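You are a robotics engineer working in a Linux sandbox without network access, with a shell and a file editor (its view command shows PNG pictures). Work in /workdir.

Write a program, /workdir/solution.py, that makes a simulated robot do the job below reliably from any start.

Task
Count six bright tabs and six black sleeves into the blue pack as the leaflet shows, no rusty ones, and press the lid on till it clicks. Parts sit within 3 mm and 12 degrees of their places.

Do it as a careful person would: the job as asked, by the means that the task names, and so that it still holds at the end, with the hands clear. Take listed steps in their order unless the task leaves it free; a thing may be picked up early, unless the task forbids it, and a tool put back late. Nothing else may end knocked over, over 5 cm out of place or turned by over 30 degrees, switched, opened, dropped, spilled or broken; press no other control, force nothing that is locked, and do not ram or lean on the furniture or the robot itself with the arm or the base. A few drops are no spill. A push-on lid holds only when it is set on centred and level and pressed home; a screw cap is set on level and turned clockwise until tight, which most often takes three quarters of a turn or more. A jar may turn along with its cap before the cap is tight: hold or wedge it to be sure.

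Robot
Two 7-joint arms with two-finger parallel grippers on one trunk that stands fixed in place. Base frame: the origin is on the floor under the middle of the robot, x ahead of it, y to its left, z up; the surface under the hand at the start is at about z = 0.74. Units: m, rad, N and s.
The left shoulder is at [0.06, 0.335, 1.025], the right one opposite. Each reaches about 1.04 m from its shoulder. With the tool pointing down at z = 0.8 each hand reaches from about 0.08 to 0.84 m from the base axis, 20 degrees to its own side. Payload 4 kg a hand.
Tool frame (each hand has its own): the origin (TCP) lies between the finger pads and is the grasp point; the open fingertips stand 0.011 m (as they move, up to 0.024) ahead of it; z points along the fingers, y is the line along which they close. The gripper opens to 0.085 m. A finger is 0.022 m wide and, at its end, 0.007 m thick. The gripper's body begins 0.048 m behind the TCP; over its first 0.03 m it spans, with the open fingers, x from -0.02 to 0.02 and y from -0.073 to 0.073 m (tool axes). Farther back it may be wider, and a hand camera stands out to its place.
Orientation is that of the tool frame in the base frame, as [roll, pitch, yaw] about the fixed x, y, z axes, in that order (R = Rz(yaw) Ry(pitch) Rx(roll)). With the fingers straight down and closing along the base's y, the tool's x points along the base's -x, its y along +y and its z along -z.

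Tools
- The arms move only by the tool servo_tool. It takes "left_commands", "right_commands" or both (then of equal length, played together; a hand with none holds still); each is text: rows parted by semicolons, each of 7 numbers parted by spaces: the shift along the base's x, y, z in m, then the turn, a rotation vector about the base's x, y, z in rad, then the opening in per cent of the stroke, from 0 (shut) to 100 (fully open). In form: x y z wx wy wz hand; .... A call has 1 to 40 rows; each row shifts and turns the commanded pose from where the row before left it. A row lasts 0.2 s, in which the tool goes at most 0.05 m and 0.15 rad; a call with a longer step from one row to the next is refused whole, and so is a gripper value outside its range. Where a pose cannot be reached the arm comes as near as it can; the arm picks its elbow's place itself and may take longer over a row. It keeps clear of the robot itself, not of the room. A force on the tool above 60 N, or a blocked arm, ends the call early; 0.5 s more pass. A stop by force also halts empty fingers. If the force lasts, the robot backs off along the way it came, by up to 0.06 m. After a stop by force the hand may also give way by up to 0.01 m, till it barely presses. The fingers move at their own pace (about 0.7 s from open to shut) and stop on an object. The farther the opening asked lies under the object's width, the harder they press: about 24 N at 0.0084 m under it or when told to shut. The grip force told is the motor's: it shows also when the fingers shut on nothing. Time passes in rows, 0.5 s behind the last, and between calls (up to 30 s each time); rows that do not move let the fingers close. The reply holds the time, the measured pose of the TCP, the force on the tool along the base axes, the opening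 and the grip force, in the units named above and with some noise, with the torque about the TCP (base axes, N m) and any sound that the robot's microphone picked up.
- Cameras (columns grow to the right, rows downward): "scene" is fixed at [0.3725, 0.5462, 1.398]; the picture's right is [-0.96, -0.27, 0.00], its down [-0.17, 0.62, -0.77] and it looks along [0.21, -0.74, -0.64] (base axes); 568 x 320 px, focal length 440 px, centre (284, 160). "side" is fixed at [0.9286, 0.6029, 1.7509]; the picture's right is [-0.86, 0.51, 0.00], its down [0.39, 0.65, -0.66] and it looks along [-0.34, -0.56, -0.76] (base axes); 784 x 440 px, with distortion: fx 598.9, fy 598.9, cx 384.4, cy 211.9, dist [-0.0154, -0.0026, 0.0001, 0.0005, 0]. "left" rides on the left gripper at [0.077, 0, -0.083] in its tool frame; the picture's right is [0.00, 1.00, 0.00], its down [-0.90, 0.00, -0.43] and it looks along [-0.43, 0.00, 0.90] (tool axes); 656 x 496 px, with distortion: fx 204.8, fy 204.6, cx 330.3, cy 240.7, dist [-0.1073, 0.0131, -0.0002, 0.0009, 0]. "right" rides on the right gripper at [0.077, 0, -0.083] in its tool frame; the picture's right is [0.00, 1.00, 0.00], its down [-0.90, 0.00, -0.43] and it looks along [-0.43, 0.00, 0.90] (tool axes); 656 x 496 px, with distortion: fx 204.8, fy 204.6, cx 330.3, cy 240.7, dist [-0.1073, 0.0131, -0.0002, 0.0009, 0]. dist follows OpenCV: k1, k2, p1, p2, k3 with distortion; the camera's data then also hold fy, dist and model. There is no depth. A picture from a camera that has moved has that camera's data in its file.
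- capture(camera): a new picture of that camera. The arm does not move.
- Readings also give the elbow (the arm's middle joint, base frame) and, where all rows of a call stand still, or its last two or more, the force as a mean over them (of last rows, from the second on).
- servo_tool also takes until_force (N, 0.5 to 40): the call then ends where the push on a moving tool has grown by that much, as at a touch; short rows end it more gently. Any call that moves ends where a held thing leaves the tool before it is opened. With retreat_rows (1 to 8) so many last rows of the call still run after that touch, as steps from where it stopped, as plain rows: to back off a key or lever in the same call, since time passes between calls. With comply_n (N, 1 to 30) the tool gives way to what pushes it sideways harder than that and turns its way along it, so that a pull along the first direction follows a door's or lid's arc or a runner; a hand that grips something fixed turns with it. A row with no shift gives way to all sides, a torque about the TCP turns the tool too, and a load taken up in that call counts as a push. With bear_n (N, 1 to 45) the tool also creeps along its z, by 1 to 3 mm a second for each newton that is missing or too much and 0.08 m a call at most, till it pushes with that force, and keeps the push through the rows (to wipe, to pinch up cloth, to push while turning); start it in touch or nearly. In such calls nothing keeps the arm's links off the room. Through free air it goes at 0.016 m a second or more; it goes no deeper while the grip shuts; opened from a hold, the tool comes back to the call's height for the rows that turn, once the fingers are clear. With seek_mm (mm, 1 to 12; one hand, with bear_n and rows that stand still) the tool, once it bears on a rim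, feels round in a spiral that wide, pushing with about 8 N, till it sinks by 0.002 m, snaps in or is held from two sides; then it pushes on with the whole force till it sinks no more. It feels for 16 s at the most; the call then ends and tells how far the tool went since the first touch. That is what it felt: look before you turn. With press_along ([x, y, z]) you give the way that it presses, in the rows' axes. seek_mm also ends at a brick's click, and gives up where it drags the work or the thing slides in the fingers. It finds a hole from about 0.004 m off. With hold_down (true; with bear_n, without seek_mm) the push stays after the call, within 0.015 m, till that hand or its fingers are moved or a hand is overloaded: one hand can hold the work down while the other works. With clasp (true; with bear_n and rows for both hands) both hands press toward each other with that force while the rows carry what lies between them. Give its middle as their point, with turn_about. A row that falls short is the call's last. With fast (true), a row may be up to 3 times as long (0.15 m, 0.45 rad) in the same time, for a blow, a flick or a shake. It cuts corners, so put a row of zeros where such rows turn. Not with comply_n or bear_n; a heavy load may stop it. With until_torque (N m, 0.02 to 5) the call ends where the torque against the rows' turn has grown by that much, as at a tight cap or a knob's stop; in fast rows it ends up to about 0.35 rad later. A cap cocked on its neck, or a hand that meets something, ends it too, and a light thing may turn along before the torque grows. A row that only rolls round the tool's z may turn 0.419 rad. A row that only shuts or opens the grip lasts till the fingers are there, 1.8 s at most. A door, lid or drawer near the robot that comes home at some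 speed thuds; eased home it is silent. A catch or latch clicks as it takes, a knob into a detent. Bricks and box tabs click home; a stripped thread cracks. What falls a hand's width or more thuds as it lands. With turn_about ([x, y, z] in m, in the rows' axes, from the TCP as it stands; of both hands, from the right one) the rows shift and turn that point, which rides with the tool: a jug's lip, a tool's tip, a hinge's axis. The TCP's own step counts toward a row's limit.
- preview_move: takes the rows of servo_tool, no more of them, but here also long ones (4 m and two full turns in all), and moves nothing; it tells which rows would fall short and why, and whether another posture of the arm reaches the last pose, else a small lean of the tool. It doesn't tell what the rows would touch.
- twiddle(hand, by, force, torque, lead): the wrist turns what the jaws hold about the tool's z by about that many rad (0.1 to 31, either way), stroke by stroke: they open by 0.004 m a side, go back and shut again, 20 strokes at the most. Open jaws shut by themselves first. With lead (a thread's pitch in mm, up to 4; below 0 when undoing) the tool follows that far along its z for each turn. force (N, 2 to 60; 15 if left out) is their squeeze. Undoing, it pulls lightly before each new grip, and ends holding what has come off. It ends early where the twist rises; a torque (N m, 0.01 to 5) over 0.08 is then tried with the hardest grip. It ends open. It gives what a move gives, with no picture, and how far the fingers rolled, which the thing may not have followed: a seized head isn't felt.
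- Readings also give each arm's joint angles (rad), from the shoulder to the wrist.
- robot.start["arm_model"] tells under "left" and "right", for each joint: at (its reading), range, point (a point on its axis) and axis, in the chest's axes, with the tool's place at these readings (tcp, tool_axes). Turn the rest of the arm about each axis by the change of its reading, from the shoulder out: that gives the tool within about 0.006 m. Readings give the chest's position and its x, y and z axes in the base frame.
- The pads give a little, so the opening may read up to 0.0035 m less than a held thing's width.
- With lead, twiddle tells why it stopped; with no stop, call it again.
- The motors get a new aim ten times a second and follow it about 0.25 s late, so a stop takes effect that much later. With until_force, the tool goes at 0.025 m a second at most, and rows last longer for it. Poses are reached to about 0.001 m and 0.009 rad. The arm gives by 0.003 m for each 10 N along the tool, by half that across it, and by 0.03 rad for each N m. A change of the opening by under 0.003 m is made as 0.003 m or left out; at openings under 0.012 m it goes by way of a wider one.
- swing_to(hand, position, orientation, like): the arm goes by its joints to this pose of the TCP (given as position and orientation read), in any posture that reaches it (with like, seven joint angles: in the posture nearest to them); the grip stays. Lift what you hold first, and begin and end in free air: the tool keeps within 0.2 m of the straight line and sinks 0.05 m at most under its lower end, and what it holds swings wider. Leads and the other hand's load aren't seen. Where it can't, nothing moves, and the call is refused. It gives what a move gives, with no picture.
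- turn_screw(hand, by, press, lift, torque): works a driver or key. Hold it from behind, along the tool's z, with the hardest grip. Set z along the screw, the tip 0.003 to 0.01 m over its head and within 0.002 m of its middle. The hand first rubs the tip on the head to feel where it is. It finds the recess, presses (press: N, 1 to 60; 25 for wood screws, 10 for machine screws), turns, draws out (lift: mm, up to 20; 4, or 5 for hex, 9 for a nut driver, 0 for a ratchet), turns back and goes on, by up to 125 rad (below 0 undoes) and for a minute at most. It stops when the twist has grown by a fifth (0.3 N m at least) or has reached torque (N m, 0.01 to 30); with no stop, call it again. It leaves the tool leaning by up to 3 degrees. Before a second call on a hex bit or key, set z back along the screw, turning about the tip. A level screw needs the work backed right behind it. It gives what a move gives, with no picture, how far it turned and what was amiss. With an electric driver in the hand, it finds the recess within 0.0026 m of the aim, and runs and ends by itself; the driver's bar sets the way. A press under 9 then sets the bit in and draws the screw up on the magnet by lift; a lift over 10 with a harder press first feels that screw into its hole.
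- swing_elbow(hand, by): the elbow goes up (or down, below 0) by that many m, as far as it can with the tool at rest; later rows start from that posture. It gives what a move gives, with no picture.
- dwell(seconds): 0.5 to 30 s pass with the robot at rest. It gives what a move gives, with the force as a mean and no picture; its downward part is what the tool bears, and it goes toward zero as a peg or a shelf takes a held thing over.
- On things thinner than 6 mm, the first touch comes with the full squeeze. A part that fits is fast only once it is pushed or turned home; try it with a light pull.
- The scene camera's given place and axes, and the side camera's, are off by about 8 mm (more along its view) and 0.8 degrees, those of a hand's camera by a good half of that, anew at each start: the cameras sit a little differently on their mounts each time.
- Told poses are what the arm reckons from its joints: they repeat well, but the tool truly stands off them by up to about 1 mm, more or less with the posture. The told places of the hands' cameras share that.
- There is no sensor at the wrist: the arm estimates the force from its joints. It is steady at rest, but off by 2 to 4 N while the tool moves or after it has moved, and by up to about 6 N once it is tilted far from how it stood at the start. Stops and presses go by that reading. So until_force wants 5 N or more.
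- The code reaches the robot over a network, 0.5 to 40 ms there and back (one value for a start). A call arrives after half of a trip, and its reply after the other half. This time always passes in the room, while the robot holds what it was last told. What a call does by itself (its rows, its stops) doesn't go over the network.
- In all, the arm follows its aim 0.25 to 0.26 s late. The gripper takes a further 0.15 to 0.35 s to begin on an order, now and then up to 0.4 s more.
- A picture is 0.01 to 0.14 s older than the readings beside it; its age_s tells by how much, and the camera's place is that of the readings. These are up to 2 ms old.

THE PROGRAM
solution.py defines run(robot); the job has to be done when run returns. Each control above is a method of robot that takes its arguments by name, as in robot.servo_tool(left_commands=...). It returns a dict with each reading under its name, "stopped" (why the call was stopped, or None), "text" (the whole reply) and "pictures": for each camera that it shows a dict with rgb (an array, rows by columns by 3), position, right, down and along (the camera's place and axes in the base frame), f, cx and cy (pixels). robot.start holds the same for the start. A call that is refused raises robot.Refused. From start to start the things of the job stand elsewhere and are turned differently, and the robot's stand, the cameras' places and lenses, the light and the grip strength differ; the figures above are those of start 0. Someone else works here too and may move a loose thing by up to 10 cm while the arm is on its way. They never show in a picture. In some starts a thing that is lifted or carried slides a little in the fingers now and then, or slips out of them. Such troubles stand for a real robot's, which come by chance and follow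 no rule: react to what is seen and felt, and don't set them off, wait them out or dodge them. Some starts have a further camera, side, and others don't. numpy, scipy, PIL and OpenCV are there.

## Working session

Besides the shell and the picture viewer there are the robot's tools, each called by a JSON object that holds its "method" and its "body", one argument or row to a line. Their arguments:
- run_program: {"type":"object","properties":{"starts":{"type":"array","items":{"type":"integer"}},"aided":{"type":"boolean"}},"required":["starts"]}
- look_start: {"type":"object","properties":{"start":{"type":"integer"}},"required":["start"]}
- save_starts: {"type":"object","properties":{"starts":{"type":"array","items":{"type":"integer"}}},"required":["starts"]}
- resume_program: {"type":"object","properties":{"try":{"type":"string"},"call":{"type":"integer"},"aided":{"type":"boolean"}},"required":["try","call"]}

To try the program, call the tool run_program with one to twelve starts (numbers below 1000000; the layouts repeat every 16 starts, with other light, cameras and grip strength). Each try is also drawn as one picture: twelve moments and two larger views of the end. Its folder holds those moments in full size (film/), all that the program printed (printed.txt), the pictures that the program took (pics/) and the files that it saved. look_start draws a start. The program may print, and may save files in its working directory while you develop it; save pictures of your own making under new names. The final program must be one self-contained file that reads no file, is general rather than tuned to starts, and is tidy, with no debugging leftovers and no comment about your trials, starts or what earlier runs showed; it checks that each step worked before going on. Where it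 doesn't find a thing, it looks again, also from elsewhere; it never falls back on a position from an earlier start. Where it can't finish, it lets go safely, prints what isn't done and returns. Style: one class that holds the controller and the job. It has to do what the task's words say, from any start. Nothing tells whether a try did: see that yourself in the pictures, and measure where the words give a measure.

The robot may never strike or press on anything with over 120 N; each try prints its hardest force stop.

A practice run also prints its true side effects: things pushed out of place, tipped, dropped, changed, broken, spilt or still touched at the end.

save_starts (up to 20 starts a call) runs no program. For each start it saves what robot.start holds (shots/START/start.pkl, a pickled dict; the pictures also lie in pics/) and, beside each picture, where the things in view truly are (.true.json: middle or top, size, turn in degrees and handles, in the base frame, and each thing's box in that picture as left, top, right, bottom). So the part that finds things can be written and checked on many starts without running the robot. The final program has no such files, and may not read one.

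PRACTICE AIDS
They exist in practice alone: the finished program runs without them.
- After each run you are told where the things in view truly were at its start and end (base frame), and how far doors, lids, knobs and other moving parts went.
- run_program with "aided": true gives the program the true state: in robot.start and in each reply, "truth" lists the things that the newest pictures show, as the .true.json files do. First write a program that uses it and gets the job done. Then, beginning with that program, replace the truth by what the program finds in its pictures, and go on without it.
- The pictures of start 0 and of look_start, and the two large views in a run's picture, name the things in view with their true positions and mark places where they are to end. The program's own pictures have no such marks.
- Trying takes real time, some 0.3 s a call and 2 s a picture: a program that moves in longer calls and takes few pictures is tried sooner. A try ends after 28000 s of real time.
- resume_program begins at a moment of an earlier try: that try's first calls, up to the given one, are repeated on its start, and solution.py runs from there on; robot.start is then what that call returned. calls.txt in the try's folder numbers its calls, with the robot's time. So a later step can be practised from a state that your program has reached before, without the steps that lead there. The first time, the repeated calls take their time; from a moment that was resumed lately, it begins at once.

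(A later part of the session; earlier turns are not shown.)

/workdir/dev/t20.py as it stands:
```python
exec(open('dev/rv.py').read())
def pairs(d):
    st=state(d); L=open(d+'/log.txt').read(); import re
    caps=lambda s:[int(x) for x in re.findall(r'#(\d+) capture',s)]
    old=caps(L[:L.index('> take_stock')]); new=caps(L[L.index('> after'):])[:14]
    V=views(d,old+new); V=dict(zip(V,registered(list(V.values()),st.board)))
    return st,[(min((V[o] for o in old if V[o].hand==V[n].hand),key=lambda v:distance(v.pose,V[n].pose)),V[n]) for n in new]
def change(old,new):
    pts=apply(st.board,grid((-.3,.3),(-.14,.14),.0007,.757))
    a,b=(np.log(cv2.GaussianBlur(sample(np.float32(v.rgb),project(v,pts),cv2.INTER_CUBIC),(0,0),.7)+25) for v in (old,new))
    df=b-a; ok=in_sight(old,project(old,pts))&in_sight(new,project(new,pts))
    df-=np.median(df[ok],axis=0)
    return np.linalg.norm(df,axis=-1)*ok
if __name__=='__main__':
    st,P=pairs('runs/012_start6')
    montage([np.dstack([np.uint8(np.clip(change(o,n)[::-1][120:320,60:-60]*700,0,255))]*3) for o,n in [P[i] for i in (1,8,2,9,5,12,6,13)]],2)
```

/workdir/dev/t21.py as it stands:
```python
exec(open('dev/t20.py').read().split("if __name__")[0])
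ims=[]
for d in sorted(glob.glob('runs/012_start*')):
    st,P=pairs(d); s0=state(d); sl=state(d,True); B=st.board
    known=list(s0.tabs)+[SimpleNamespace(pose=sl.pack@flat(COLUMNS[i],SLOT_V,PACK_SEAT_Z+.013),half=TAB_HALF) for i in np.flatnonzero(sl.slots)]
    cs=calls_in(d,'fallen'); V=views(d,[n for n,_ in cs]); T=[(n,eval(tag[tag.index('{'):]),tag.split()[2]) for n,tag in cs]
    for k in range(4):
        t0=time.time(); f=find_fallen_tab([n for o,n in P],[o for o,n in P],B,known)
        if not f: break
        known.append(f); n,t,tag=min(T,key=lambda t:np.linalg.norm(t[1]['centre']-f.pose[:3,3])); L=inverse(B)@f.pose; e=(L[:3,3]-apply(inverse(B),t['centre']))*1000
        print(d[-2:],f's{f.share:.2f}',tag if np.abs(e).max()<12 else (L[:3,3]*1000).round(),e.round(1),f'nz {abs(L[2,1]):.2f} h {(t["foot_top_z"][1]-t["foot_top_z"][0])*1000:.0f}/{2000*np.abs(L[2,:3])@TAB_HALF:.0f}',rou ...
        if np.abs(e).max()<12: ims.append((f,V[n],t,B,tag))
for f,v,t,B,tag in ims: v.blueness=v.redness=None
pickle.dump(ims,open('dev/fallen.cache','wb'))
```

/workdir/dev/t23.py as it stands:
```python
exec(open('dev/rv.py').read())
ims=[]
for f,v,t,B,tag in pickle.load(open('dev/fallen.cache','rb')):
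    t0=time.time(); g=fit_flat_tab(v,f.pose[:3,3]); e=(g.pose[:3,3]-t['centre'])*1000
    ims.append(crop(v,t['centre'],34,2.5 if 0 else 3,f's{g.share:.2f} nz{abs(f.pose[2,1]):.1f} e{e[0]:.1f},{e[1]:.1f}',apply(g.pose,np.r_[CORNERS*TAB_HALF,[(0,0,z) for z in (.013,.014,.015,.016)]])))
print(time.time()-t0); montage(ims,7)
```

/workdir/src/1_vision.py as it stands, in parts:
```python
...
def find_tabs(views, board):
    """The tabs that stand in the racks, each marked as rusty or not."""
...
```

View /workdir/dev/a.png

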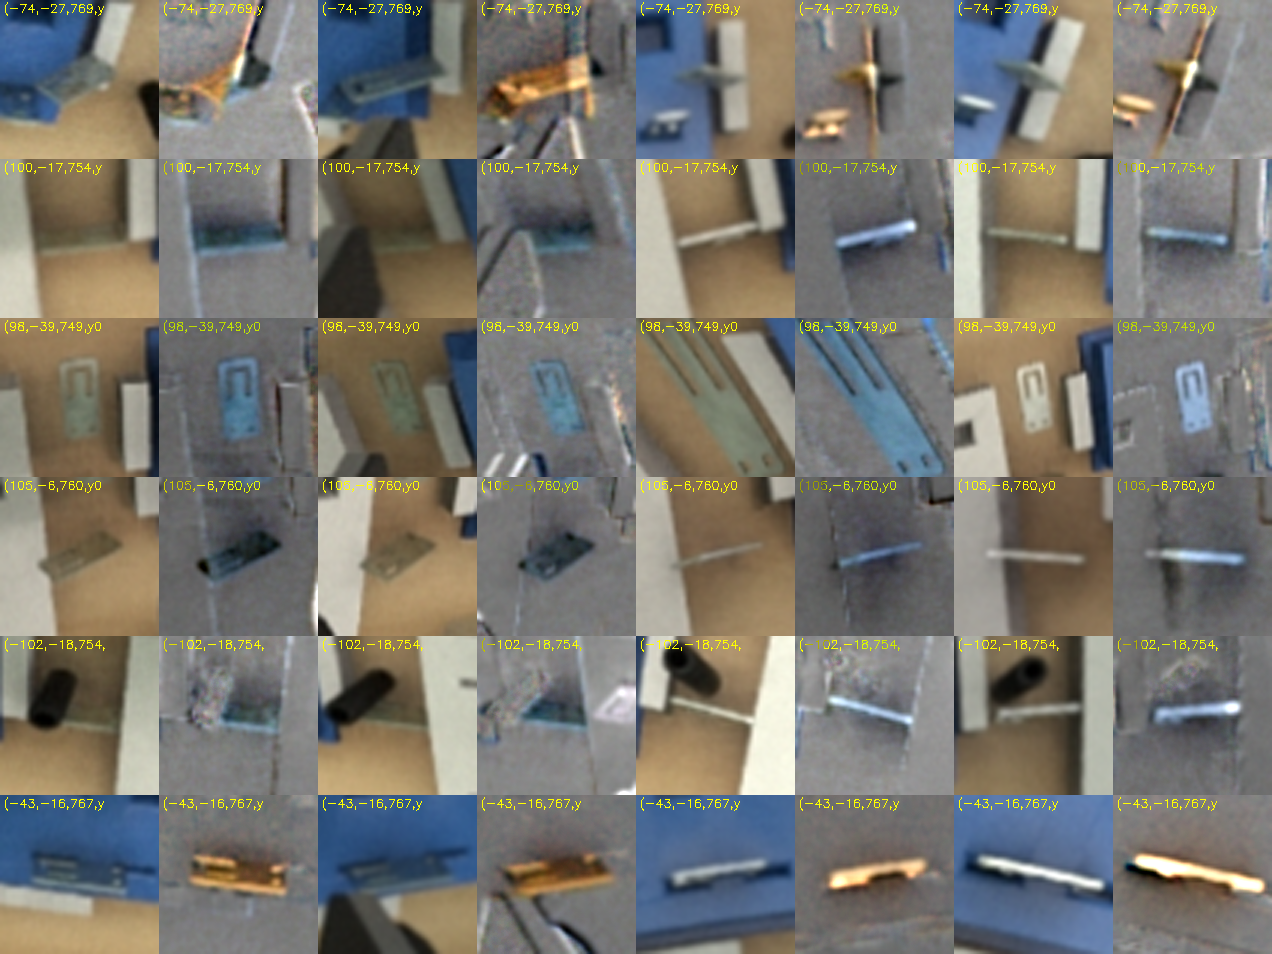

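```bash
cd /workdir && sed -i 's/change(o/diffim(o/' dev/t20.py; python3 dev/t21.py | cut -c1-70 && python3 dev/t23.py
```

```text
t1 s0.67 (101,-22,753,y93,t108) [-2.   4.7 -2.1] nz 0.96 h 9/7 3
t1 s0.37 (136,14,760,y0,t90) [ 0.1 -0.7  0.2] nz 1.00 h 1/1 3
t1 s0.29 (101,-22,753,y93,t108) [-2.1  4.9 -0.2] nz 0.99 h 9/5 3
t1 s0.25 (-62,-18,767,y106,t90) [ 0.4 -0.3 -0.2] nz 0.57 h 10/10 3
10 s0.63 (-105,-36,749,y0,t90) [-0.  -0.4  1.3] nz 1.00 h 1/3 3
10 s0.26 (-117,-16,760,y0,t90) [-0.   0.4 -0.2] nz 1.00 h 1/1 3
10 s0.14 [172.   8. 772.] [277.1  43.4  23.3] nz 0.00 h 1/26 3
10 s0.10 [ 64. -60. 753.] [169.3 -23.8   3.7] nz 0.25 h 1/10 3
t2 s0.74 (-33,-33,762,y-23,t90) [ 0.2 -1.   1. ] nz 0.99 h 1/5 3
t2 s0.32 (-74,-27,769,y0,t48) [ 1.4  0.1 -2.2] nz 0.39 h 26/25 3
t2 s0.29 (100,-17,754,y269,t90) [-1.1  0.5 -0.9] nz 0.98 h 10/7 3
t2 s0.25 (188,-46,760,y0,t90) [ 0.  -0.6  0.3] nz 1.00 h 1/1 3
t5 s0.62 (-82,3,751,y180,t90) [-5.1 -0.4 -1.3] nz 0.98 h 4/5 3
t5 s0.54 (98,-39,749,y0,t90) [-0.4 -0.4  1.3] nz 1.00 h 1/2 3
t5 s0.35 (98,-39,749,y0,t90) [-1.5  1.   2.8] nz 0.98 h 1/6 3
t5 s0.35 (98,-39,749,y0,t90) [-1.6  1.1  3.3] nz 0.99 h 1/4 3
t6 s0.58 (-43,-16,767,y239,t90) [-0.5 -0.1  0.3] nz 0.54 h 10/9 3
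t6 s0.48 (43,-8,762,y91,t90) [-0.5  0.2 -0.7] nz 1.00 h 1/1 3
t6 s0.26 (158,-47,760,y0,t90) [ 0.3 -0.6  0.1] nz 1.00 h 1/2 3
t6 s0.16 (-102,-18,754,y87,t90) [ 0.2 -0.8  2.1] nz 0.07 h 10/12 3
t9 s0.42 [-16. -25. 774.] [-114.1    1.    16.4] nz 0.04 h 18/26 3
t9 s0.41 (116,-9,760,y0,t90) [-0.5  0.1  1. ] nz 1.00 h 1/3 3
t9 s0.25 (99,-26,758,y0,t71) [-0.2  0.1 -2.4] nz 0.47 h 18/17 3
t9 s0.10 [ -76. -196.  754.] [-174.5 -170.3   -4.1] nz 0.00 h 18/27 3
0.42834949493408203
```

```bash
cd /workdir && ls && ls dev src runs && wc -l src/*.py
```

```text
dev
pics
runs
shots
solution.py
src
start0
dev:
a.png
b.png
ba.pkl
ba.py
base.py
build.sh
cal_005_start0.cache
cal_005_start11.cache
cal_005_start9.cache
cal_006_start17.cache
cal_006_start18.cache
cal_006_start19.cache
cal_006_start20.cache
cal_006_start21.cache
cal_006_start23.cache
cal_006_start24.cache
cal_006_start26.cache
cal_006_start28.cache
cal_006_start29.cache
cal_006_start30.cache
cal_006_start31.cache
collect.py
down.cache
embed.py
exp1.py
exp2.py
exp3.py
exp4.py
exp5.py
exp6.py
exph.py
fallen.cache
geo.py
held.py
main.py
rec.py
rv.py
show.py
slips.py
st.py
summ.py
t10.py
t11.py
t12.py
t13.py
t14.py
t15.py
t16.py
t17.py
t18.py
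t19.py
t2.py
t20.py
t21.py
t22.py
t23.py
t3.py
t4.py
t5.py
t6.py
t7.py
t8.py
t9.py
t_sl.py
tv.py
wrap.py

runs:
002_start0
003_start0
004_start0
005_start0
005_start11
005_start9
006_start17
006_start18
006_start19
006_start20
006_start21
006_start23
006_start24
006_start26
006_start28
006_start29
006_start30
006_start31
007_start0
008_start0
009_start0
010_start0
010_start1
010_start4
010_start9
011_start0
011_start11
011_start12
011_start15
011_start2
011_start3
011_start4
011_start5
011_start7
011_start8
012_start1
012_start10
012_start2
012_start5
012_start6
012_start9
013_start5
014_start5

src:
1_vision.py
2_reach.py
3_job.py
  613 src/1_vision.py
  118 src/2_reach.py
  440 src/3_job.py
 1171 total
```

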